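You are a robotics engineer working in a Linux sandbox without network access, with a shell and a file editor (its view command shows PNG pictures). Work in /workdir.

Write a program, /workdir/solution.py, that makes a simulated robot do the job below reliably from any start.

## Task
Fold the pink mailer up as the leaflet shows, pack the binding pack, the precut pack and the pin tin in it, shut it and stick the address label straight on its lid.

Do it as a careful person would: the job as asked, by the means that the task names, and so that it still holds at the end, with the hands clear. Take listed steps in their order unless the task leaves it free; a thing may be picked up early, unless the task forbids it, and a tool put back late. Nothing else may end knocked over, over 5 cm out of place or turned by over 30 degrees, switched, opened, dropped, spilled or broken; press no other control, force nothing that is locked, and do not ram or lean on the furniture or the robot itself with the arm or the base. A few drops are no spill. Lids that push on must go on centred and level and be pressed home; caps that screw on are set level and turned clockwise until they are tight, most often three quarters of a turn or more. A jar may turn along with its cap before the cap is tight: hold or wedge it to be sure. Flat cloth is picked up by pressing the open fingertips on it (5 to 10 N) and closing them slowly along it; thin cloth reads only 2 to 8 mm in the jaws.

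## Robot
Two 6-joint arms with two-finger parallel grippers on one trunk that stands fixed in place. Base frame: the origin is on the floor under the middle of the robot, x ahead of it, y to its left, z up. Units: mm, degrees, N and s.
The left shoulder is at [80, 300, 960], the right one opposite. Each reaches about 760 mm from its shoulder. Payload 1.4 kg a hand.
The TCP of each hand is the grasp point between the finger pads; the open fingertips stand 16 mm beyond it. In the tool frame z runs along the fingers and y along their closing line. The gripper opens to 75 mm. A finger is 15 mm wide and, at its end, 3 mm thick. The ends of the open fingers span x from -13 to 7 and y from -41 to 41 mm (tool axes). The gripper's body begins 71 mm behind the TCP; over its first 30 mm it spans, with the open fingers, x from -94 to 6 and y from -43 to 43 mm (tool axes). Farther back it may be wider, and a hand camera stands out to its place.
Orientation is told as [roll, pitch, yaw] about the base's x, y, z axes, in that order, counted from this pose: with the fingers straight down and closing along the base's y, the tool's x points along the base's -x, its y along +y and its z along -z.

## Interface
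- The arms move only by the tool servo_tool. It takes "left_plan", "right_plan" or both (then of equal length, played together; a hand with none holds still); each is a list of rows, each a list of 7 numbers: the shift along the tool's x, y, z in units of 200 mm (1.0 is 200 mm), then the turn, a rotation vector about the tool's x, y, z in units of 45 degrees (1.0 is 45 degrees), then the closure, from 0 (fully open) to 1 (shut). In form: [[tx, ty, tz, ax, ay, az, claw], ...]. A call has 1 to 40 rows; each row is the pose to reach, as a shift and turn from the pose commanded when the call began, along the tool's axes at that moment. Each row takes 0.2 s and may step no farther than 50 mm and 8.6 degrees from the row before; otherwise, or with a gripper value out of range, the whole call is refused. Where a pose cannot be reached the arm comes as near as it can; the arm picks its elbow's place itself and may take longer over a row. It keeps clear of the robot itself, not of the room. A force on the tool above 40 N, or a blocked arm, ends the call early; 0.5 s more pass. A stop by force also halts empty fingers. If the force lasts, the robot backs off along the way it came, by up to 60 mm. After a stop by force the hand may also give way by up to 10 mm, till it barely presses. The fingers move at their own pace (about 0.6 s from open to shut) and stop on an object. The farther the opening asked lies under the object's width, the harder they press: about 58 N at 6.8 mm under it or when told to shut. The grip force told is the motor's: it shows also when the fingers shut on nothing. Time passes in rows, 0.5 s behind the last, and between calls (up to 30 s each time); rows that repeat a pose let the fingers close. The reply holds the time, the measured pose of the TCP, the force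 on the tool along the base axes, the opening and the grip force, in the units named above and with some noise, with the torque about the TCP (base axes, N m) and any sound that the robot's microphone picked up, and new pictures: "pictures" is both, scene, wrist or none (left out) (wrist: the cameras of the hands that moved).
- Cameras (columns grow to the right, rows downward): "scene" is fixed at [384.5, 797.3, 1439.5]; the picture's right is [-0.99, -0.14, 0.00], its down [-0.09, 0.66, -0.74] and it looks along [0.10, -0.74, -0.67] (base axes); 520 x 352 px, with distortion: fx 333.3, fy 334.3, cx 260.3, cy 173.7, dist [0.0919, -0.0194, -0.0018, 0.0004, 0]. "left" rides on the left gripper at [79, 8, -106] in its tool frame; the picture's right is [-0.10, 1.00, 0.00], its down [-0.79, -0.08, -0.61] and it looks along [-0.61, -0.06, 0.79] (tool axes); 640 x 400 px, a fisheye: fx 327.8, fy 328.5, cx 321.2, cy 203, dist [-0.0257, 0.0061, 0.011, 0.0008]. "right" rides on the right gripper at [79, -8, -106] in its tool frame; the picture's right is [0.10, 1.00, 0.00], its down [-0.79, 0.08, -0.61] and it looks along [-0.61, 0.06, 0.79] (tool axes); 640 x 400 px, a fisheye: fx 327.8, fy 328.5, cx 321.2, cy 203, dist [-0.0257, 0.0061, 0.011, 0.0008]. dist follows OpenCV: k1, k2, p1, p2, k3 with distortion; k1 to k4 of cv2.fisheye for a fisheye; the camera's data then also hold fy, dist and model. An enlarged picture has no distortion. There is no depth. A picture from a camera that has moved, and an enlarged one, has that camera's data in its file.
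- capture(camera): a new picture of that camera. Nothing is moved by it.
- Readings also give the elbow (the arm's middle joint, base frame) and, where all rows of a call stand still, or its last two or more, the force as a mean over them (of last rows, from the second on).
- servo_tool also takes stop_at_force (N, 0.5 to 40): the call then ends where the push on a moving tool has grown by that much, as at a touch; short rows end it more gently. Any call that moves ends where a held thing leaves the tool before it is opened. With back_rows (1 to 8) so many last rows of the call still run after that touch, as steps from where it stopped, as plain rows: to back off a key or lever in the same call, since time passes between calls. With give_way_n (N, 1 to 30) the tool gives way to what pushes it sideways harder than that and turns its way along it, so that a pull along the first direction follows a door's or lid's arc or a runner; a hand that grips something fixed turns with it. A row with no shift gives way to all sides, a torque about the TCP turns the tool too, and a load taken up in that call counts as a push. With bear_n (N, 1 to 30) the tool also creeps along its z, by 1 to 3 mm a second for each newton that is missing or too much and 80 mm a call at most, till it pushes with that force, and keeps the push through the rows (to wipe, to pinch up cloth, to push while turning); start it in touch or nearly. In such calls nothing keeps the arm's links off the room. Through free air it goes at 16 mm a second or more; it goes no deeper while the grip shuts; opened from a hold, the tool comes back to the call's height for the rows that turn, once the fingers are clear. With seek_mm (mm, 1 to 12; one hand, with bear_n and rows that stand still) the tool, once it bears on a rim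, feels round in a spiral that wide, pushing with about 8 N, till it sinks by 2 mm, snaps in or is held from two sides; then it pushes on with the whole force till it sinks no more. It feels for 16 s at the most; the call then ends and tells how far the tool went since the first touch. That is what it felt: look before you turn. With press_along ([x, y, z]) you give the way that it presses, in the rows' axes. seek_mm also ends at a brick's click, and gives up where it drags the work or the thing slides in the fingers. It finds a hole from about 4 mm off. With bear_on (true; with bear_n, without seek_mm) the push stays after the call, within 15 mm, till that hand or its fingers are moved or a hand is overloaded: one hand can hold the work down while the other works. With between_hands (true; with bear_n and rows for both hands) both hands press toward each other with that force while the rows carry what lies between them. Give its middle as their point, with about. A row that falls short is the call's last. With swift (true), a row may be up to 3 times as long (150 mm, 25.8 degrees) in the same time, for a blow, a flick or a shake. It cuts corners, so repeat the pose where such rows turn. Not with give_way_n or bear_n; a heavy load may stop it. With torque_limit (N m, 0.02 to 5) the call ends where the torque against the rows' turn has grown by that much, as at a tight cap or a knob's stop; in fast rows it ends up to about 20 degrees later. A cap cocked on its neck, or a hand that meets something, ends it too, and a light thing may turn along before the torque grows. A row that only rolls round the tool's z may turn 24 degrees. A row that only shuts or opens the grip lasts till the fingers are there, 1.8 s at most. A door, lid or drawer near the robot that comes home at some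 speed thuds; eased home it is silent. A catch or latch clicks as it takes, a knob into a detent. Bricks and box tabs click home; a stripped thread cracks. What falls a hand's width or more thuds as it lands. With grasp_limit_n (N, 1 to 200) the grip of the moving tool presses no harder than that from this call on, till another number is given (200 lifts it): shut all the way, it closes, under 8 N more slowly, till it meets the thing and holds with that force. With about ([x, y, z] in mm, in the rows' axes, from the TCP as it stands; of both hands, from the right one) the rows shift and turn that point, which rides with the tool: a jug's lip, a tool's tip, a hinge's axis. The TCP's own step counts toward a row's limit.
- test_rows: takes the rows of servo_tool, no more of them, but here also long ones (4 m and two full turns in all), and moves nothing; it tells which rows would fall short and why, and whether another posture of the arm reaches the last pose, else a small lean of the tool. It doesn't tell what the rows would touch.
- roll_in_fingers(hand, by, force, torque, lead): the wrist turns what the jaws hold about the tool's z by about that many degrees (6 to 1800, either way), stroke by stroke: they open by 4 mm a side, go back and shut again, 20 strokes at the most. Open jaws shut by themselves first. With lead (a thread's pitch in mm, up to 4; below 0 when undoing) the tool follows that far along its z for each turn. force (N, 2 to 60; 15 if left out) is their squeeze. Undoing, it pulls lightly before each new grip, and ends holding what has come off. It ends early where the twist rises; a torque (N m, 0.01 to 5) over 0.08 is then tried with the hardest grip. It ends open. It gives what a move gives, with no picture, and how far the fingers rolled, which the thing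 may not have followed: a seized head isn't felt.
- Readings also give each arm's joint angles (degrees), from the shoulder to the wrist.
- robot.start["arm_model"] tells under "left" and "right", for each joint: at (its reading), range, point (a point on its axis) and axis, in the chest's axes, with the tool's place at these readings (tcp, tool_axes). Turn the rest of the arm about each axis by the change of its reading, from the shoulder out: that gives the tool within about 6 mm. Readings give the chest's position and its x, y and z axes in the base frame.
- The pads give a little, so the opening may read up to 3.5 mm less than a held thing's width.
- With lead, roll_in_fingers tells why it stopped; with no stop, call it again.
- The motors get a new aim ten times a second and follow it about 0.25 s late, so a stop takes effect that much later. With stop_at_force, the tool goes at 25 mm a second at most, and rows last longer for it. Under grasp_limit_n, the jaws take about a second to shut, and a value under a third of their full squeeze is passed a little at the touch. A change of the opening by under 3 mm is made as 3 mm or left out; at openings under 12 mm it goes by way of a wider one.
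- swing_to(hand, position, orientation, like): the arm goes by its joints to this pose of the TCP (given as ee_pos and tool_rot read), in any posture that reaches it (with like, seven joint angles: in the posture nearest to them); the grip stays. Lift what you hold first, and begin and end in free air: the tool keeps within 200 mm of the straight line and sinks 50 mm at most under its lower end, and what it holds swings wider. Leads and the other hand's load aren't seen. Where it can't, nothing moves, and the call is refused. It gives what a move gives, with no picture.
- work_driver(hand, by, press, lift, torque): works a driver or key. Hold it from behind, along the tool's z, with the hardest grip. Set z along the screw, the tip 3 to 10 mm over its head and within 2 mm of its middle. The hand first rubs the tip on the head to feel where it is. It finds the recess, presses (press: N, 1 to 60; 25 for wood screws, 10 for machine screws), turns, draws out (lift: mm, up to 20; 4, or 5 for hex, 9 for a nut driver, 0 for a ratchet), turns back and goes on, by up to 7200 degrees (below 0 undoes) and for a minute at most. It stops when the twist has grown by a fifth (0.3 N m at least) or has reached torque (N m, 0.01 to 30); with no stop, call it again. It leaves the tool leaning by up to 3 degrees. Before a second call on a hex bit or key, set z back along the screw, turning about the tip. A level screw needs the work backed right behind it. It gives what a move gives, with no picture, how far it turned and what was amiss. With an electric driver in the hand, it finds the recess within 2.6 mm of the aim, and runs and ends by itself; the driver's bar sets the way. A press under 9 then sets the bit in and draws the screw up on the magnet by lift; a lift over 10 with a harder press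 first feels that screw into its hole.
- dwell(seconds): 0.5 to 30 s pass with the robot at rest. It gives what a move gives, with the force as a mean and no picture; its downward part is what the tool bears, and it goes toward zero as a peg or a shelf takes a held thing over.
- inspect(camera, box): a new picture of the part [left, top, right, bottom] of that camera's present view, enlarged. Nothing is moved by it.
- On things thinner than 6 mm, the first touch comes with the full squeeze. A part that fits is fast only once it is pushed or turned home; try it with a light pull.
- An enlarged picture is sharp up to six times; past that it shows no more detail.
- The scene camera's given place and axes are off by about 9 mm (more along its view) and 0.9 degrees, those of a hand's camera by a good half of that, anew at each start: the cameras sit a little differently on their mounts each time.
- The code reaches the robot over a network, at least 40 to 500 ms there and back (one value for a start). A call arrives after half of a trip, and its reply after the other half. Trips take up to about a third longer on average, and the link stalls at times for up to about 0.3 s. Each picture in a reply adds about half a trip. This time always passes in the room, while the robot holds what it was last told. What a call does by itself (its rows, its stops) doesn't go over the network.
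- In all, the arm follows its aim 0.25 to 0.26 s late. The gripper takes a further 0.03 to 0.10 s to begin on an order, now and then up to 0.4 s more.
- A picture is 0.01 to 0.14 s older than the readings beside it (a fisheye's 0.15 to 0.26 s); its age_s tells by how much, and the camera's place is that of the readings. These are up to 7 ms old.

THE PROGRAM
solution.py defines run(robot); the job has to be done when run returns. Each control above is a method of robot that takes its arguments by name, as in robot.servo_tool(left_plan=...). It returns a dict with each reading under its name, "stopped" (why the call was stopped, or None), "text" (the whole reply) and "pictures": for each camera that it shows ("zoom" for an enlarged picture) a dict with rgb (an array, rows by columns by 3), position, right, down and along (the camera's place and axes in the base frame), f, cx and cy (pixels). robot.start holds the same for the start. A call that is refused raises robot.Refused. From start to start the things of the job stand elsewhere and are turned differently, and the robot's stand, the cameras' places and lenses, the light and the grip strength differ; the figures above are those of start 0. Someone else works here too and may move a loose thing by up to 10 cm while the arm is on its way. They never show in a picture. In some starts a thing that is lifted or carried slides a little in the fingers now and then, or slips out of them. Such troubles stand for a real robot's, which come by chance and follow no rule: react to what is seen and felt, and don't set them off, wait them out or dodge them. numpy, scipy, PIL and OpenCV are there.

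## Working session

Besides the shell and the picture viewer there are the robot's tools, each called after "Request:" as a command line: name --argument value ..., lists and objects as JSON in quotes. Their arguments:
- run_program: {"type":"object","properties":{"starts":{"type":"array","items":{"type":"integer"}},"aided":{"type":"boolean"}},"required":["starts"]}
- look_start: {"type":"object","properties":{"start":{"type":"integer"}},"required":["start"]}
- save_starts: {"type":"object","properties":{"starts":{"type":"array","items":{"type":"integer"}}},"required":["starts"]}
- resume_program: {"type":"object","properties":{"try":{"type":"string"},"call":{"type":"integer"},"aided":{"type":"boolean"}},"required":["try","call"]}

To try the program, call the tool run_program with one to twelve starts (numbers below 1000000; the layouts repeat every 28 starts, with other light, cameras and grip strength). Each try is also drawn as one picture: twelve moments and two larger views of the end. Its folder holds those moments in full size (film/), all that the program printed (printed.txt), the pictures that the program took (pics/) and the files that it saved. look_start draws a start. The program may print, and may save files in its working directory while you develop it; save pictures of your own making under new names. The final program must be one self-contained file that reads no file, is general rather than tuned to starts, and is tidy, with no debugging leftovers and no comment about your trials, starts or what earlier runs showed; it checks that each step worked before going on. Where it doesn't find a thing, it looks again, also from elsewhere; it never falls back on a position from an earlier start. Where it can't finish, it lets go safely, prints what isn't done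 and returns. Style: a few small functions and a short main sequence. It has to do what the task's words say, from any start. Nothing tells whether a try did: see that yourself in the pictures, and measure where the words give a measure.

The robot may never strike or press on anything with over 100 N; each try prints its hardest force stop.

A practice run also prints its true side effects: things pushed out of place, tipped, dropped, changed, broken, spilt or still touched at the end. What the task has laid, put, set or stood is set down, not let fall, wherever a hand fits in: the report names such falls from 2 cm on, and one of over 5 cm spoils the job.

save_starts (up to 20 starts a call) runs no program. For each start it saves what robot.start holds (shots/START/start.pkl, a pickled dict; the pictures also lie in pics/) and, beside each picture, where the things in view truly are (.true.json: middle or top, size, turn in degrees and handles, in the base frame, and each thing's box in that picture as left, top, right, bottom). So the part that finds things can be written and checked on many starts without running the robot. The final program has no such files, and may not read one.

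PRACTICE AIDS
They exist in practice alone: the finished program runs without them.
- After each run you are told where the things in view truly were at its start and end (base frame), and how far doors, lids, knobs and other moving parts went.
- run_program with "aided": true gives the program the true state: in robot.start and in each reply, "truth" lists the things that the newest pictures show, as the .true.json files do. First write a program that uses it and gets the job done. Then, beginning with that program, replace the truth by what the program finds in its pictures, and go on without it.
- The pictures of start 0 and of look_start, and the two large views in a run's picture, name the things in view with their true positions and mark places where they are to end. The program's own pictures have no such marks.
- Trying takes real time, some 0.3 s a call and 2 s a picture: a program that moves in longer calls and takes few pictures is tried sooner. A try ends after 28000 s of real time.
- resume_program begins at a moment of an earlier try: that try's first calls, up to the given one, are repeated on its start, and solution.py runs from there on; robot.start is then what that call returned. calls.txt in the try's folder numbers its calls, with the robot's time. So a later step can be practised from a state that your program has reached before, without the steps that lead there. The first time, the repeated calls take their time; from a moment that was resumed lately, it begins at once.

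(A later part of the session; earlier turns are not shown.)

View /workdir/runs/099_start182/film.png

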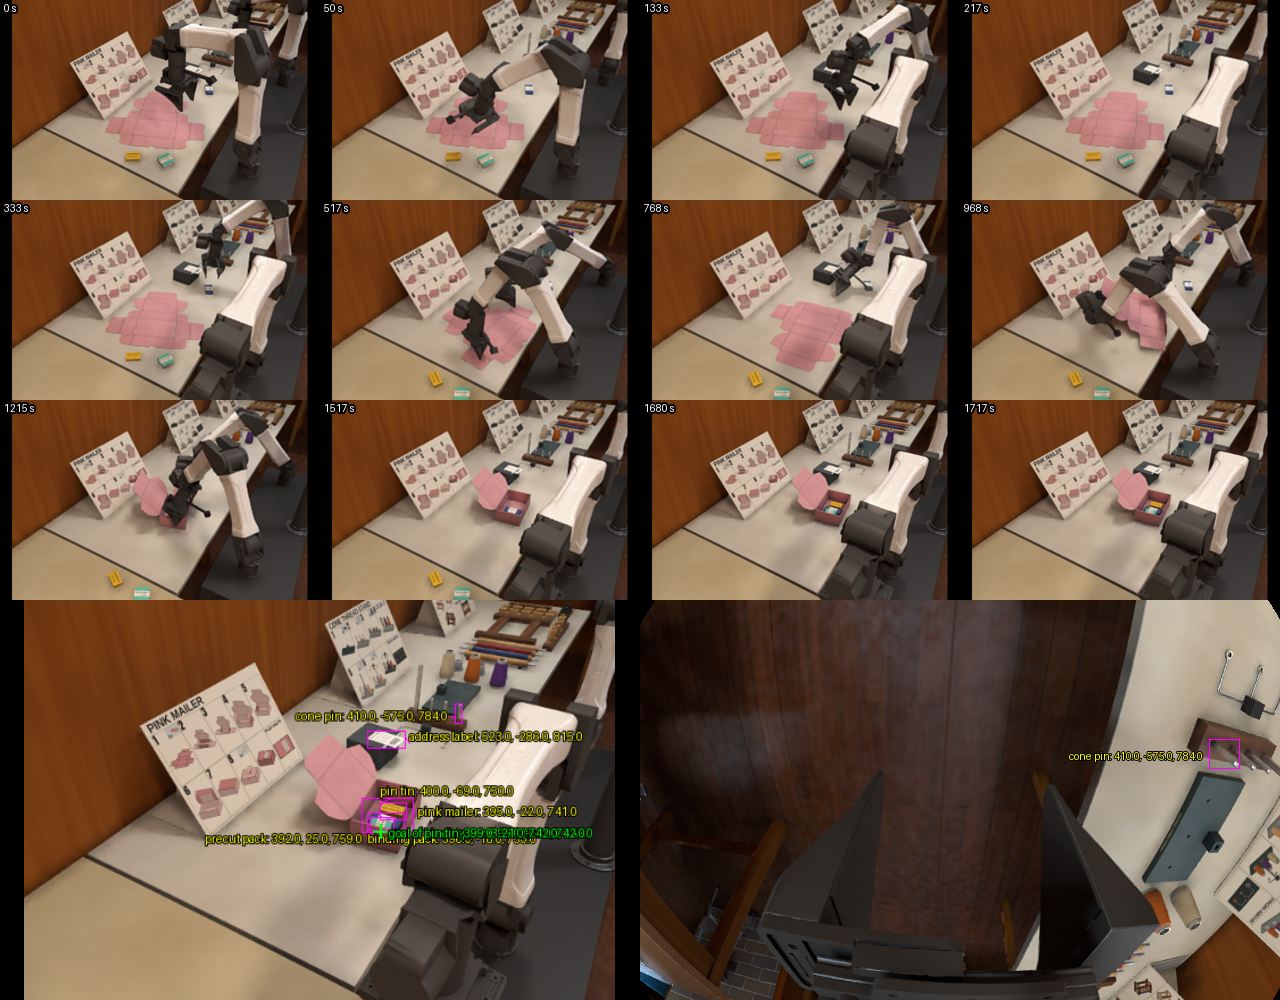

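```bash
cd /workdir && cat final/m_lid.py; cat final/j_plan.py | sed -n 34,200p
```

```text
# ---------------------------------------------------------------- packing

def misplaced(rig, name):
    stage = STAGES[name]
    return stage.ease(rig, rig.box.M) < min(0.6 * stage.ease(rig, rig.places[name]), 0.5)


def place_box(rig):
    """Has the open box stand free where it can be packed."""
    look(rig)
    if misplaced(rig, 'packing'):
        hold_wall(rig.left, rig.places['packing'])
    release(rig.left)


def find_in_box(hand, pack):
    approach(hand, lifted(slot(pack), 100), 75)
    return pack.find([hand_view(hand)], hand.rig.box.M[:2, 3], (90, 90), screened=True)


def seated(box, pack):
    """Whether the pack lies in its slot, clear of the walls that the lid's flaps go down along."""
    u, v, _ = apply(inv(box.M), pack.points()).T
    return abs(u - pack.slot[0]).max() < pack.size[1] / 2 + 10 and abs(u).max() < 79 and -52 < v.min() < v.max() < 62


def fetch(hand, pack):
    """Takes the pack up as it goes into its slot, from the table or from a wrong place in the box; returns the grasp."""
    rig = hand.rig
    boxed = NAMES[panel_at(apply(inv(rig.box.M), pack.T[:3, 3]))] == 'floor'
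    if not boxed and packing_ease(rig, pack, pack.T) < 0.2:
        park(rig, pack, rig.box.points())
        hand.other.rest()
    grasp = max(grasps(pack.across, [pack.rake]), key=lambda G: grasp_ease(hand, pack, pack.T, G))
    if boxed:
        hand.travel(lifted(pack.T @ grasp, 90), pack.gap(grasp))
        take_up(hand, pack, grasp, lifted)
    else:
        pick(hand, pack, grasp)
    return grasp


def stow(rig, pack):
    """Sets a pack down in its slot in the box."""
    hand, box = rig.hand(pack.side), rig.box
    place_box(rig)
    hand.other.rest()
    if pack.T is None and not find_in_box(hand, pack):
        find_pack(rig, pack)
    if not seated(box, pack):
        grasp = fetch(hand, pack)
        approach(hand, lifted(slot(pack), 98), 0, 45)
        put(hand, pack, grasp, box.M @ slot(pack) @ inv(grasp), lifted)
        if not (find_in_box(hand, pack) and seated(box, pack)):
            pack.T = None
            raise Failed(f'the {pack.name} does not lie in its slot')
    pack.T = None


# ---------------------------------------------------------------- the lid

def hold_lid(rig, lid, stage):
    """Has the left hand hold the lid, across its flat wing, at this angle, with the box where a stage needs it."""
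    left, box = rig.left, rig.box
    if not left.hold:
        rig.right.rest()
        if box.angles['lid'] < -20:
            place_box(rig)
        take_hold(left, 'lid', lambda angles: lid_clamp(angles['lid']), 40, 90)
    left.move(*[box.M @ lid_clamp(angle) for angle in sweep(box.angles['lid'], lid, 8)], step=15, hold=1)
    left.grip = lid_clamp(lid)
    box.expect({'lid': lid}, 4)
    if misplaced(rig, stage):
        rig.right.rest()
        carry(left, rig.places[stage])
    left.reach(box.M @ left.grip, 3)


def wrap_flap(hand, name, peak):
    """Pushes a flap of the lid round with one finger, and pinches it over against the other."""
    rig, box, holder = hand.rig, hand.rig.box, hand.other
    approach(hand, *flap_entry(name, box.angles)[0])
    angles, held = box.angles, inv(holder.pose()) @ box.M
    hand.move(*[(box.M @ T, gap) for T, gap in flap_entry(name, angles)], step=20)
    box.expect({name: 45}, 25)
    stops = [flap_stop(name, angles, a, np.interp(a, (peak - 35, peak - 5), (26, 0))) for a in sweep(angles[name], peak, 15)]
    hand.steer(stops, lambda: holder.pose() @ held, limit=5, within=5)
    note_peak(rig)
    rig.wait(30)
    leave = [(box.M @ T, gap) for T, gap, _ in (flap_stop(name, angles, share * peak) for share in (0.86, 0.7, 0.52))]
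    hand.move(*leave, (backed(leave[-1][0], 45), 74), step=15)
    box.expect({name: 0.6 * peak}, 8)
    box.expect({'lid': angles['lid']}, 4)
    look_from(hand)


def fold_flap(hand, name, wanted):
    box, peak = hand.rig.box, wanted / 0.6
    for _ in range(4):
        if box.angles[name] < wanted - 6:
            wrap_flap(hand, name, peak)
            peak = min(peak + np.clip((wanted - box.angles[name]) / 0.6, 5, 15), 175)
    check(box, name, wanted - 8, 115)


def fold_tuck(rig):
    hold_lid(rig, 15, 'packing')
    fold_flap(rig.right, 'tuck', 70)


def fold_right_wing(rig):
    hold_lid(rig, -8, 'packing')
    fold_flap(rig.right, 'right wing', 92)


def fold_left_wing(rig):
    look(rig)
    take_hold(rig.right, 'tuck', lambda angles: tuck_clamp(angles['lid'], angles['tuck']), 40, 55)
    release(rig.left)
    fold_flap(rig.left, 'left wing', 92)


def hook_lid(rig):
    """Pinches the tuck in against the lid, and leads it down behind the front wall, while the left hand holds the box."""
    left, right, box = rig.left, rig.right, rig.box
    off = bear_on_wall(left, CLEAR_OF_WING, 8)
    T, gap, _ = hook_stop(box.angles['lid'], box.angles['tuck'], 18, 6)
    approach(right, backed(T, 25), gap)
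    lid, tuck = box.angles['lid'], box.angles['tuck']
    T, gap, _ = hook_stop(lid, tuck, 18, 6)
    right.move((box.M @ T, gap), step=15, hold=1)
    pinched = np.clip(52, lid, lid + 22)
    stops = [hook_stop(lid + (pinched - lid) * t * t, tuck + (119 - tuck) * min(1.3 * t, 1), 18 - 22 * t)
             for t in (0.25, 0.45, 0.62, 0.8, 1)]
    stops += [hook_stop(angle, 119, np.interp(angle, (40, 65), (-4, 0))) for angle in sweep(pinched, 72, 9)[1:]]
    box.expect({'lid': 45}, 25)
    right.steer(stops, box.M, limit=3, within=3, step=8)
    note_peak(rig)
    left.move(*off, step=10)


def shut(rig):
    right, box = rig.right, rig.box
    rig.left.rest()
    release(right)
    box.expect({'lid': box.angles['lid']}, 8)
    look_from(right)
    if box.angles['lid'] < 70:
        hook_lid(rig)
    else:
        approach(right, lifted(lid_press(73)[0], 20), 40)
    pad, T = finger(-27), box.M @ lid_press(90)[0]
    right.steer([lid_press(angle) for angle in (73, 75, 78, 83, 90)], box.M, limit=3, within=3, point=pad, step=8)
    for force in (4, 8, 14):
        right.move(right.loaded(T, -force * UP, pad), hold=2)
    jammed = (apply(right.pose(), pad) - apply(T, pad))[2] > 2
    right.move(T, lifted(T, 90), step=15)
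    box.expect({'lid': 90, 'tuck': 90}, 4)
    rig.wait(10)
    if jammed:
        raise Failed('the lid does not go home')
    if has_sprung_up(rig):
        raise Failed('the lid has sprung up again')
    box.expect({'lid': 90}, 2)


def has_sprung_up(rig):
    rig.rest()
    rig.box.expect({'lid': rig.box.angles['lid']}, 8)
    look(rig)
    return rig.box.angles['lid'] < 80
    def place(self, rig):
        best = self.usual
        for steps, counts in (((14, 40, 8), (8, 4, 2)), ((4, 14, 3), (2, 2, 2))) * 2:
            tries = best + steps * grid(*(range(-n, n + 1) for n in counts))
            scores = np.concatenate([self.ease(rig, lying(*part.T)) for part in np.array_split(tries, 4)])
            best = tries[(np.minimum(scores, 1.2) - norm((tries - self.usual) / (900, 1500, 150))).argmax()]
        return lying(*best)

    def space(self, rig, M):
        """Points of the mailer and the hands that come low over the table."""
        points = [apply(M, self.outline), apply(M, surface(FLAT)[abs(SURFACE[:, 1]) < 60])]
        for hand, T in ((h, T) for pair in self.pairs for h, T in zip(rig.hands, pair) if T is not None):
            points.append(hand.balls(hand.solve(M @ T)[0]) - np.outer(RADII, UP))
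        points = np.vstack(points)
        return points[points[:, 2] < TABLE + 35]


def supported(bench, M):
    """The mailer's floor lies on the table."""
    front, left = bench.inside(apply(M, grid((-70, 70), (-58, 58), [0])))
    return np.minimum(front, left).min(-1) / 10


def overhanging(bench, M):
    """The left wall's corner hangs over the table's edge, far enough to tip the blank by."""
    return np.minimum(1.4 - abs(bench.inside(apply(M, CORNER))[0] + 24) / 7, 1.6 - abs(yaw_of(inv(bench.frame) @ M) - 13) / 5)


def side_stage(side, usual, holder, shape):
    stops = [*ear_entry(side, 'front', shape, 0)[1:], *ear_entry(side, 'back', shape, -45)]
    stops += [ear_stop(side, wall, shape, angle)[0] for wall, angle in (('front', 150), ('back', 0), ('back', 150))]
    stops += [beside_wall(side, 150, 12), wall_grip(side, 12)]
    stops += [roll_stop(side, *key)[0] for key in ROLL_KEYS[2:7]]
    return Stage(usual, [shape], [(T, holder)[::side] for T in stops])


def wrapping(name, angles):
    return [flap_entry(name, angles)[0][0], flap_stop(name, angles, 0)[0], flap_stop(name, angles, 150)[0]]


def packing_stage(usual):
    pairs = [(lifted(slot(pack), height), None)[::pack.side] for pack in new_packs() for height in (0, 100)]
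    pairs += [(wall_grip(1), None), (backed(lid_clamp(-42), 90), None)]
    pairs += [(lid_clamp(15), T) for T in wrapping('tuck', open_box(15))]
    pairs += [(lid_clamp(-8), T) for T in wrapping('right wing', open_box(-8, 70))]
    return Stage(usual, [open_box(-42)], pairs)


def shutting_stage(usual):
    pairs = [(T, tuck_clamp(-8, 70)) for T in (*backed(lid_clamp(-8), vec(0, 90)), *wrapping('left wing', open_box(-8, 70)))]
    pairs += [(CLEAR_OF_WING, lifted(hook_stop(-8, 70, 18)[0], 25))]
    pairs += [(label_press(0, 25), pose((0, -way, LID)) @ label_stop(roll, 13)) for roll in (90, -90) for way in (0, 22)]
    return Stage(usual, [open_box(-8)], pairs)


def stages():
    walls = {'front': 88, 'back': 88, 'lid': -40}
    left_wall = {'left ' + name: 90 for name in ('front ear', 'back ear', 'outer', 'top', 'inner')}
    held, raised = hanging(1)
    return {
        'front': Stage((460, 20, 13), [FLAT], [(None, under_front(-45, 30)), (None, under_front(-20))]
                       + [(FLOOR_PRESS, front_stop(angle)[0]) for angle in (20, 90, 140)] + [(None, FIRST_GRIP)], overhanging),
        'regrip': Stage((410, 20, -50), [{'front': 88}],
                        [(None, backed(grip, way)) for grip in (FIRST_GRIP, FRONT_GRIP) for way in (0, 60)]),
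        'back': Stage((405, 10, -62), [{'front': 88}],
                      [(backed(raised @ lid_grip(0, 0), way), held @ FRONT_GRIP) for way in (0, 90)]
                      + [(lid_grip(*key), FRONT_GRIP) for key in BACK_FOLD[::2]]),
        'left': side_stage(1, (450, 50, -72), FRONT_GRIP, walls),
        'right': side_stage(-1, (450, -20, -104), wall_grip(1), walls | left_wall),
        'packing': packing_stage((425, -40, -77)),
        'shutting': shutting_stage((425, -40, -77))}


STAGES = stages()


def plan(rig):
    survey(rig)
    rig.places = {name: stage.place(rig) for name, stage in STAGES.items()}
```

```bash
cd /workdir && cat final/i_poses.py; cat final/l_walls.py
```

```text
# ---------------------------------------------------------------- the hands' poses, in the mailer's frame

def aimed(side, towards, tilt, roll, rake=0):
    """An orientation of the left hand (side 1), or its mirror image."""
    return lean(90 - side * (90 - towards), tilt, side * roll, rake)


def grip_on(panel, angles, point, towards, flip):
    """The jaws about a panel, with their tips at a point of it and heading along it."""
    return panel_frame(panel, angles) @ at(vec(*point, 1), axes(vec(cos(towards), sin(towards), 0), flip * UP))


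def side_name(side):
    return 'left ' if side > 0 else 'right '


CORNER = vec(-210, 35, 1)
FLOOR_PRESS = at(vec(-30, 40, 2), lean(-75, 25, 90))
FIRST_GRIP = grip_on('front', {'front': 88}, (-40, -90), 70, 1)
FRONT_GRIP = grip_on('front', {'front': 88}, (62, -90), 115, -1)
FRONT = Crease('front', -40, {})


def under_front(depth, height=7):
    return at(FRONT.point(61 - depth, height), lean(90, 52, -90, 30))


def front_stop(angle, behind=4):
    radius, tilt = (np.interp(angle, (10, 45, 90, 140), keys) for keys in ((45, 42, 42, 46), (52, 48, 30, 20)))
    return at(FRONT.arc(angle, radius, behind), lean(90, tilt, -90, 30)), 0, [FRONT.way(angle + 90), FRONT.way(angle)]


def wall_grip(side, height=25):
    return at(Crease(side_name(side) + 'outer', -12, {}).point(-2.4, height), aimed(side, 0, 0, 90, 25))


def wall_press(side, inset=1.5, tilt=18, rake=25):
    return at(Crease(side_name(side) + 'outer', -12, {}).point(-inset, 63), aimed(side, 0, tilt, 90, rake))


CLEAR_OF_WING = wall_press(1, 3.5, 32, 10)


def tipped(side, roll, pitch, pivot=150):
    """The mailer with one side and its back raised."""
    return about(side * pivot * X, side * Y, roll) @ about(-58.5 * Y, X, pitch)


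def hanging(share):
    """The blank as the hand on its front wall tips it, and as it then hangs, since that wall's crease gives."""
    held = tipped(1, 16 * share, 5 * share)
    return held, held @ nudge(share * vec(0, 0, -7.5, -5, 0, 0))


def lid_grip(back, lid):
    return grip_on('lid', {'back': back, 'lid': lid}, (-55, 212), -13, -1)


BACK_FOLD = [(45, 0), (55, -10), (65, -22), (75, -35), (90, -50), (105, -60), (120, -68), (135, -74), (150, -80), (162, -84),
             (171, -88)]


def ear_stop(side, wall, angles, angle, radius=40, behind=5):
    crease = Crease(f'{side_name(side)}{wall} ear', -90.5 if wall == 'front' else 74.5, angles)
    attitude = (-12, 45, 15) if wall == 'front' else vec(-8, 50, 80) + vec(45, -5, 25) * max(angle, 0) / 150
    return at(crease.arc(angle, radius, behind), aimed(side, *attitude)), 0, [crease.way(angle + 90)]


def ear_entry(side, wall, angles, angle):
    """The poses that bring the fingers behind an ear."""
    T = ear_stop(side, wall, angles, angle, *((48, 20) if angle < 30 else (40, 14)))[0]
    return np.array([lifted(backed(T, 55), 40), backed(T, 45), T])


# The side wall's way up and over: the angles of its outer and inner part, where the finger meets the inner part,
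# the hand's tilt and rake, its gap, and how far the pad lies from the finger's outside.
ROLL_KEYS = np.array([(14, 3, 42, 50, 0, 0, 3), (26, 10, 41, 50, 3, 0, 3), (45, 20, 38, 50, 5, 0, 3),
                      (90, 45, 33, 36, 20, 10, 3), (90, 62, 35, 20, 24, 62, 2), (90, 90, 40, 15, 25, 60, 1.5),
                      (90, 130, 47, 5, 25, 54, 0), (90, 165, 53, 2, 25, 26, 0)])
# A wall that has sprung back is first set upright by the outer finger.
REROLL_KEYS = np.array([(90, 98, 40, 32, 25, 54, 1.5), (90, 130, 47, 12, 25, 50, 0), ROLL_KEYS[-1]])


def roll_stop(side, outer, inner, radius, tilt, rake, gap, lead):
    crease = Crease(side_name(side) + 'outer', -12, {})
    along, across = crease.way(outer + inner), crease.way(outer + inner + 90)
    p = crease.arc(outer, 62) + 4.7 * crease.way(outer + inner / 2) + radius * along - 1.5 * across
    return at(p, aimed(side, 0, tilt, 90, rake), finger(-side * (gap / 2 + lead))), gap, [across, along]


def beside_wall(side, out, height):
    return at(Crease(side_name(side) + 'outer', -12, {}).point(out, height), aimed(side, 0, 50, 90))


def slot(pack):
    u, v, towards = pack.slot
    return at(vec(u, v, 5), lean(towards, pack.rake))


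def open_box(lid, tuck=0):
    return dict.fromkeys(NAMES[1:], 90) | {'lid': lid, 'tuck': tuck, 'left wing': 0, 'right wing': 0}


def lid_clamp(lid):
    return grip_on('lid', open_box(lid), (-62, 165), -16, -1)


def tuck_clamp(lid, tuck):
    return grip_on('tuck', open_box(lid, tuck), (24, 252), -110, 1)


def astride(crease, flip, dip, rake, angle, slack, radius, behind):
    """One finger's end on a flap of the lid, the other finger behind the crease."""
    R = axes(-crease.way(dip), flip * crease.way(dip + 90)) @ rot(Y, rake)
    gap = np.clip(radius * (sin(angle - dip) + max(cos(angle - dip) * sin(dip) / cos(dip), 0)) + 2 + slack, 20, 74)
    return at(crease.arc(angle, radius, behind), R, finger(flip * gap / 2)), gap, [crease.way(angle + 90), crease.way(angle)]


def flap_stop(name, angles, angle, slack=26):
    along, *attitude = {'tuck': (25, 1, -5, -27), 'right wing': (174, 1, 18, 12), 'left wing': (174, -1, 18, 12)}[name]
    return astride(Crease(name, along, angles), *attitude, angle, slack, 42, np.interp(angle, (0, 90), (6, 1)))


def flap_entry(name, angles):
    """The poses and gaps that bring the fingers behind a flap."""
    T, gap, _ = flap_stop(name, angles, angles[name] - 23)
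    return [(pose(90 * X) @ T if name == 'tuck' else backed(T, 50), gap), (T, gap)]


def hook_stop(lid, tuck, slack, behind=1):
    tilt, radius = np.interp(lid, (-8, 1, 21, 33, 45, 72), (16, 11, 6, 6, 17, 46)), np.interp(lid, (21, 72), (36, 30))
    return *astride(Crease('tuck', 25, open_box(lid)), 1, tilt - lid, -18, tuck, slack, radius, behind)[:2], XYZ


def lid_press(lid):
    """The rear finger on the lid, the other one beyond its front edge."""
    tilt, gap = (np.interp(lid, (73, 75, 78, 83, 90), keys) for keys in ((33, 22, 12, 3, 0), (40, 46, 52, 55, 55)))
    R = rot(X, tilt) @ axes(-UP, -Y) @ rot(Y, -18)
    return at(apply(panel_frame('lid', open_box(lid)), (25, 208, -0.5)), R, finger(-gap / 2)), gap, XYZ


def label_grasp(roll):
    return at(vec(0, -31, 0), lean(90, 60, roll))


def label_stop(roll, height):
    """The hand at a height over the label's place, with the far end of the hanging label over its own."""
    return pose((0, 76 - np.sqrt(76 ** 2 - min(height, 40) ** 2), height)) @ label_grasp(roll)


def label_press(u, v):
    return at(vec(u, v, LID), lean(-15, 25, 0, 20))


OVER_LID = backed(label_press(0, 25), 130)


# ---------------------------------------------------------------- holding the mailer

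def approach(hand, T, gap, load=0):
    """Goes to a pose in the mailer's frame and looks from there; follows the mailer if it has been moved."""
    for _ in range(3):
        hand.travel(hand.rig.box.M @ T, gap, load)
        look_from(hand, load)
        if norm(change(hand.target(), hand.rig.box.M @ T)) < 25:
            return
    raise Failed('the mailer does not stay in its place')


def holds(hand, name):
    return hand.hold is not None and hand.hold[0] == name


def take_hold(hand, name, grip, gap=30, way=60, thickness=1.4):
    """Takes hold of the mailer; grip gives the tool's pose in the mailer's frame for the creases' angles."""
    box = hand.rig.box
    if holds(hand, name):
        return
    release(hand)
    approach(hand, backed(grip(box.angles), way), gap)
    hand.reach(backed(box.M @ grip(box.angles), way - 20), 3)
    hand.reach(box.M @ grip(box.angles))
    if not 0.5 * thickness < hand.pinch(25) < thickness + 2:
        raise Failed(f'the {hand.name} hand missed the {name}')
    hand.hold, hand.grip = (name, gap, way), inv(box.M) @ hand.target()


def release(hand):
    if hand.hold:
        (_, gap, way), hand.hold, T = hand.hold, None, hand.rig.box.M @ hand.grip
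        hand.move(T, (T, gap), hold=2)
        hand.move(backed(T, way), step=20)


def carry(hand, goal):
    """Slides the held mailer to another place."""
    box = hand.rig.box
    if norm(change(box.M, goal)) > 10:
        path = drag_path(hand.rig, goal, hand.rig.loose_packs())
        hand.move(*lifted(path[2::2] @ hand.grip, 3), goal @ hand.grip, hold=1)
        box.M = goal


def bear(hand, force):
    """Presses the held mailer on the table."""
    hand.move(hand.loaded(hand.rig.box.M @ hand.grip, -force * UP), step=10, hold=1)


def sweep(first, last, step):
    return np.linspace(first, last, int(abs(last - first) / step) + 2)


def check(box, name, low, high):
    if not low <= box.angles[name] <= high:
        raise Failed(f'the {name} crease stands at {box.angles[name]:.0f} degrees')


# ---------------------------------------------------------------- the front and back walls

def tipping(rig):
    """Where the left hand presses on the overhanging corner, and the attitude that keeps it clear of the stand."""
    corner = apply(inv(rig.bench.frame) @ rig.box.M, CORNER)
    corner[0] = max(corner[0], -20)
    corner, attitudes = apply(rig.bench.frame, corner), lean(*grid(range(180, 226, 15), (10, 20, 30), (60, 75, 90)).T)
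    scores = np.min([ease(rig.left, at(corner + height * UP, attitudes), 0, rig.things()) for height in (40, -20)], 0)
    return corner, attitudes[(np.minimum(scores, 1.5) - attitudes[:, 2, 2]).argmax()]


def tip_blank(rig, corner, attitude):
    """Presses the overhanging corner down until the front wall is off the table; returns the blank's pose then."""
    left, M, push = rig.left, rig.box.M, None
    sagging = {'left outer': -6, 'left top': -11, 'left inner': -11}
    left.reach(at(corner + 8 * UP, attitude))
    for first, last in ((0, 32), (37, 44)):
        turns = rig.bench.frame @ pose(R=rot(Y, -sweep(first, last, 9))) @ inv(rig.bench.frame)
        push = left.steer([(at(p, attitude), 0, XYZ) for p in apply(turns, corner)], push=push, limit=5, within=2.5, hold=1)
        guesses = [M @ pose(-7 * X) @ about(220 * X, Y, roll) @ about(290 * Y, X, -pitch) for roll in (1, 3) for pitch in (2, 5)]
        views = [scene_view(rig, rig.box.points()), hand_view(rig.right)]
        seen = max((Estimate(views, guess, rig.box.angles | sagging, (10, 10, 10, 4, 4, 4), dict.fromkeys(sagging, 4), 20)
                    for guess in guesses), key=lambda e: e.seen)
        note_tip(rig, M, seen)
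        if seen.agreement > 0.3 and apply(seen.M, FRONT.point(61, 0))[2] > TABLE + (16 if first else 24):
            return seen.M
    raise Failed('the blank did not tip')


def get_under_front(rig):
    """Slips the right hand's fingers under the front wall while the left hand tips the blank."""
    left, right, box = rig.left, rig.right, rig.box
    drag_to_edge(rig)
    left.rest()
    right.travel(box.M @ under_front(-45, 30), 0)
    left.travel(lifted(at(*tipping(rig)), 40), 0)
    look(rig, left, right)
    if overhanging(rig.bench, box.M) < 0:
        raise Failed('the blank has been moved')
    corner, attitude = tipping(rig)
    raised = tip_blank(rig, corner, attitude)
    M = lying(*raised[:2, 3], yaw_of(raised))
    right.reach(M @ under_front(-20))
    right.reach(M @ under_front(20))
    right.reach(M @ under_front(20, 18))
    left.move(at(corner, attitude), at(corner + 50 * UP, attitude), step=5)
    box.M = between(box.M, M, 0.5)
    box.expect({'front': 20}, 8)


def fold_front(rig):
    left, right, box = rig.left, rig.right, rig.box
    look(rig)
    if box.angles['front'] < 13:
        get_under_front(rig)
    else:
        start = front_stop(box.angles['front'], min(0.4 * box.angles['front'], 25))[0]
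        approach(right, pose((0, -45, 15)) @ start, 0)
        right.move(box.M @ pose(-30 * Y) @ start, box.M @ start, step=10)
    left.travel(lifted(box.M @ FLOOR_PRESS, 60), 0)
    left.move(box.M @ FLOOR_PRESS, left.loaded(box.M @ FLOOR_PRESS, -22 * UP), step=10, hold=1)
    look(rig, left, right)
    check(box, 'front', 10, 100)
    stops = [front_stop(angle) for angle in sweep(box.angles['front'], 142, 13)]
    box.expect({'front': 45}, 20)
    right.steer(stops, box.M, limit=8, within=5)
    note_peak(rig)
    rig.wait(30)
    right.move(*[box.M @ front_stop(angle)[0] for angle in sweep(130, 70, 12)], box.M @ front_stop(70, 25)[0], step=15)
    left.move(box.M @ FLOOR_PRESS, lifted(box.M @ FLOOR_PRESS, 90), step=15)
    box.expect({'front': 82}, 8)
    look(rig, left, right)
    check(box, 'front', 68, 100)
    left.rest()


def take_front(rig, name, grip):
    """Takes hold of the front wall as it leans, and sets it upright."""
    right, box = rig.right, rig.box

    def leaning(angles):
        return about(FRONT.origin, X, 88 - angles['front']) @ grip

    if not holds(right, name):
        release(right)
        box.expect({'front': min(box.angles['front'], 84)}, 7)
        take_hold(right, name, leaning)
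        right.grip = about(FRONT.origin, X, box.angles['front'] - 88) @ right.grip
        right.move(box.M @ right.grip)
    box.expect({'front': 88}, 3)


def hold_front(rig, place):
    """Has the right hand hold the front wall, with the mailer at one of its places."""
    right = rig.right
    if not right.hold and ease(right, rig.box.M @ FRONT_GRIP, 30, rig.things(rig.box)) < 0.6:
        take_front(rig, 'middle of the front wall', FIRST_GRIP)
        carry(right, rig.places['regrip'])
    take_front(rig, 'front wall', FRONT_GRIP)
    carry(right, place)


def take_lid(rig):
    """Tips the blank by its front wall, takes the lid's corner and lays the floor down again."""
    left, right, box = rig.left, rig.right, rig.box
    back, lid = box.angles['back'], box.angles['lid']
    share = np.clip(1 - back / 20, 0, 1)
    held, raised = box.M @ hanging(share)
    left.travel(lifted(backed(raised @ lid_grip(back, lid), 90), 60 * share), 55)
    right.move(held @ right.grip, step=10, hold=2)
    left.reach(backed(raised @ lid_grip(back, lid), 90), 3)
    note_tip(rig, raised, None)
    left.reach(raised @ lid_grip(back, lid))
    if not 0.7 < left.pinch(58) < 3.5:
        raise Failed('the left hand missed the lid')
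    ts = np.linspace(0.1, 1, 10)
    lowered = [box.M @ tipped(1, 16 * share * (1 - t * t), 5 * share * (1 - t)) for t in ts]
    rig.move({left: [M @ lid_grip(back + 35 * share * t, lid + 5 * share * t) for M, t in zip(lowered, ts)],
              right: [M @ right.grip for M in lowered]})


def fold_back(rig):
    left, right, box = rig.left, rig.right, rig.box
    if box.angles['back'] >= 85:
        return
    hold_front(rig, rig.places['back'])
    look(rig)
    take_lid(rig)
    bear(right, 12)
    keys = [key for key in BACK_FOLD if key[0] > box.angles['back']]
    box.expect({'back': 45, 'lid': -20}, 20)
    left.steer([(lid_grip(*key), 0, [Y, UP]) for key in keys], box.M, limit=13, within=5)
    note_peak(rig)
    rig.wait(30)
    left.steer([(lid_grip(*key), 0, [Y, UP]) for key in ((150, -72), (130, -56), (110, -40), (97, -25))], box.M, limit=10, within=6)
    T = box.M @ lid_grip(92, -30)
    left.move(T, (T, 50), hold=2)
    left.move(backed(T, 100))
    box.expect({'back': 90, 'lid': -40}, 8)
    box.expect({'left back ear': -25, 'right back ear': -25}, 12)
    look_from(left)
    check(box, 'back', 85, 104)


# ---------------------------------------------------------------- the ears and the side walls

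def push_ear(hand, wall, peak):
    rig, box, name = hand.rig, hand.rig.box, f'{hand.name} {wall} ear'

    def stop(angle):
        return ear_stop(hand.side, wall, box.angles, angle)

    first = box.angles[name]
    entry = box.M @ ear_entry(hand.side, wall, box.angles, first)
    hand.travel(entry[0], 0)
    hand.move(*entry[1:], step=20, hold=1)
    if norm(apply(hand.pose(), TIP) - apply(entry[-1], TIP)) > 14:
        raise Failed(f'the way to the {name} is blocked')
    stops, leave = [stop(angle) for angle in (*sweep(first, peak, 17), peak)], [stop(a)[0] for a in (peak - 30, 100, 65)]
    box.expect({name: 45}, 25)
    hand.steer(stops, box.M)
    note_peak(rig)
    rig.wait(30)
    hand.move(*box.M @ leave, backed(box.M @ leave[-1], 70))
    box.expect({name: 86}, 30)
    box.expect({wall: box.angles[wall]}, 4)
    look_from(hand)


def fold_ear(hand, wall):
    box, name, peak = hand.rig.box, f'{hand.name} {wall} ear', 150
    for _ in range(4):
        if box.angles[name] < 84:
            push_ear(hand, wall, peak)
            peak = min(peak + np.clip((89 - box.angles[name]) / 0.6, 6, 18), 178)
    check(box, name, 80, 108)


def get_under_side(hand):
    """Slips the fingers under the flat side wall while the other hand tips the mailer; returns the keys that follow."""
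    rig, box, side, holder = hand.rig, hand.rig.box, hand.side, hand.other
    hand.travel(lifted(box.M @ beside_wall(side, 150, 12), 80), 0)
    hand.move(box.M @ beside_wall(side, 150, 12), step=20)
    holder.move(box.M @ tipped(side, 8, 2, 150 if side > 0 else 93) @ holder.grip, step=10, hold=2)
    hand.move(box.M @ beside_wall(side, 107, 6), step=15)
    rig.move({hand: [box.M @ roll_stop(side, *key)[0] for key in ROLL_KEYS[:2]],
              holder: [box.M @ holder.grip, holder.loaded(box.M @ holder.grip, -8 * UP)]}, step=10)
    return ROLL_KEYS[2:]


def get_over_side(hand, outer, inner):
    """Brings the open fingers over a side wall that has sprung back half way; returns the keys that follow."""
    first = (outer, inner - 20, 40, min(105 - outer, 50), 25, 60, 1.5)
    T, gap, _ = roll_stop(hand.side, *first)
    hand.travel(backed(hand.rig.box.M @ T, 70), gap)
    hand.move(hand.rig.box.M @ T, step=15)
    return np.vstack([first, REROLL_KEYS])


def lock_side(hand):
    """Squeezes the rolled wall and draws it down until its tabs click into the floor."""
    rig, M, side = hand.rig, hand.rig.box.M, hand.side
    for height in (14, 18, 22):
        hand.move((M @ wall_grip(side, height), 0), hold=6, grasp_limit_n=30)
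        if hand.opening() < 9:
            break
        hand.set_gap(28)
    for force in (8, 12, 15):
        if 'click' not in rig.heard:
            hand.move(hand.loaded(M @ wall_grip(side, 12), -force * UP), step=4, hold=3, grasp_limit_n=5)
    hand.move(M @ wall_grip(side, 10), (M @ wall_grip(side, 10), 22), hold=1)
    hand.move(lifted(M @ wall_grip(side), 65), step=15)


def fold_side(hand):
    rig, box, side = hand.rig, hand.rig.box, hand.side
    creases = [side_name(side) + part for part in ('outer', 'top', 'inner')]
    outer, top, inner = map(box.angles.get, creases)
    keys = get_under_side(hand) if outer < 25 else get_over_side(hand, outer, top + inner)
    note_peak(rig)
    stops = [roll_stop(side, *key) for a, b in zip(keys, keys[1:]) for key in np.linspace(a, b, 5)[1:]]
    box.expect(dict(zip(creases, (52, 45, 45))), 15)
    rig.heard = ''
    hand.steer(stops, box.M, step=12)
    note_peak(rig)
    if norm(change(hand.pose(), box.M @ stops[-1][0])[:3]) > 22:
        raise Failed(f'the {hand.name} wall did not roll over')
    lock_side(hand)
    if 'click' not in rig.heard:
        look_from(hand)
        check(box, creases[0], 80, 100)


def bear_on_wall(hand, press, force):
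    """Presses on the top of a side wall; returns the poses that lead off it."""
    approach(hand, backed(press, 45), 0)
    T = hand.rig.box.M @ press
    hand.reach(lifted(T, 6), 1.5)
    hand.move(lifted(T, -7), step=6, hold=2)
    hand.move(hand.loaded(lifted(T, -7), -force * UP), step=6, hold=3)
    return [lifted(T, -7), lifted(T, 5), backed(T, 45)]


def build_side(rig, side):
    """Folds one side's ears in and rolls its wall over them, while the other hand holds the mailer."""
    hand, box, name = rig.hand(side), rig.box, side_name(side)
    if side > 0:
        hold_front(rig, rig.places['left'])
    else:
        hold_wall(rig.left, rig.places['right'])
    bear(hand.other, 8)
    look_from(hand)
    if box.angles[name + 'outer'] < 75:
        fold_ear(hand, 'front')
        fold_ear(hand, 'back')
        fold_side(hand)
    creases = [name + part for part in ('outer', 'top', 'inner', 'front ear', 'back ear')]
    box.expect(dict.fromkeys(['front', 'back', *creases], 90), 2)
    for force in (18, 28):
        if 'click' not in rig.heard:
            hand.move(*bear_on_wall(hand, wall_press(side), force), step=10)
    look_from(hand)
    check(box, name + 'outer', 82, 98)
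    if 'click' not in rig.heard:
        raise Failed(f'the {name}wall did not click home')
    box.lock(creases + ['front', 'back'] * (side < 0))


def hold_wall(hand, place):
    """Has a hand hold its locked side wall, with the mailer at a place."""
    take_hold(hand, 'side wall', lambda angles: wall_grip(hand.side), 28, 65, 6)
    release(hand.other)
    hand.other.rest()
    carry(hand, place)
```

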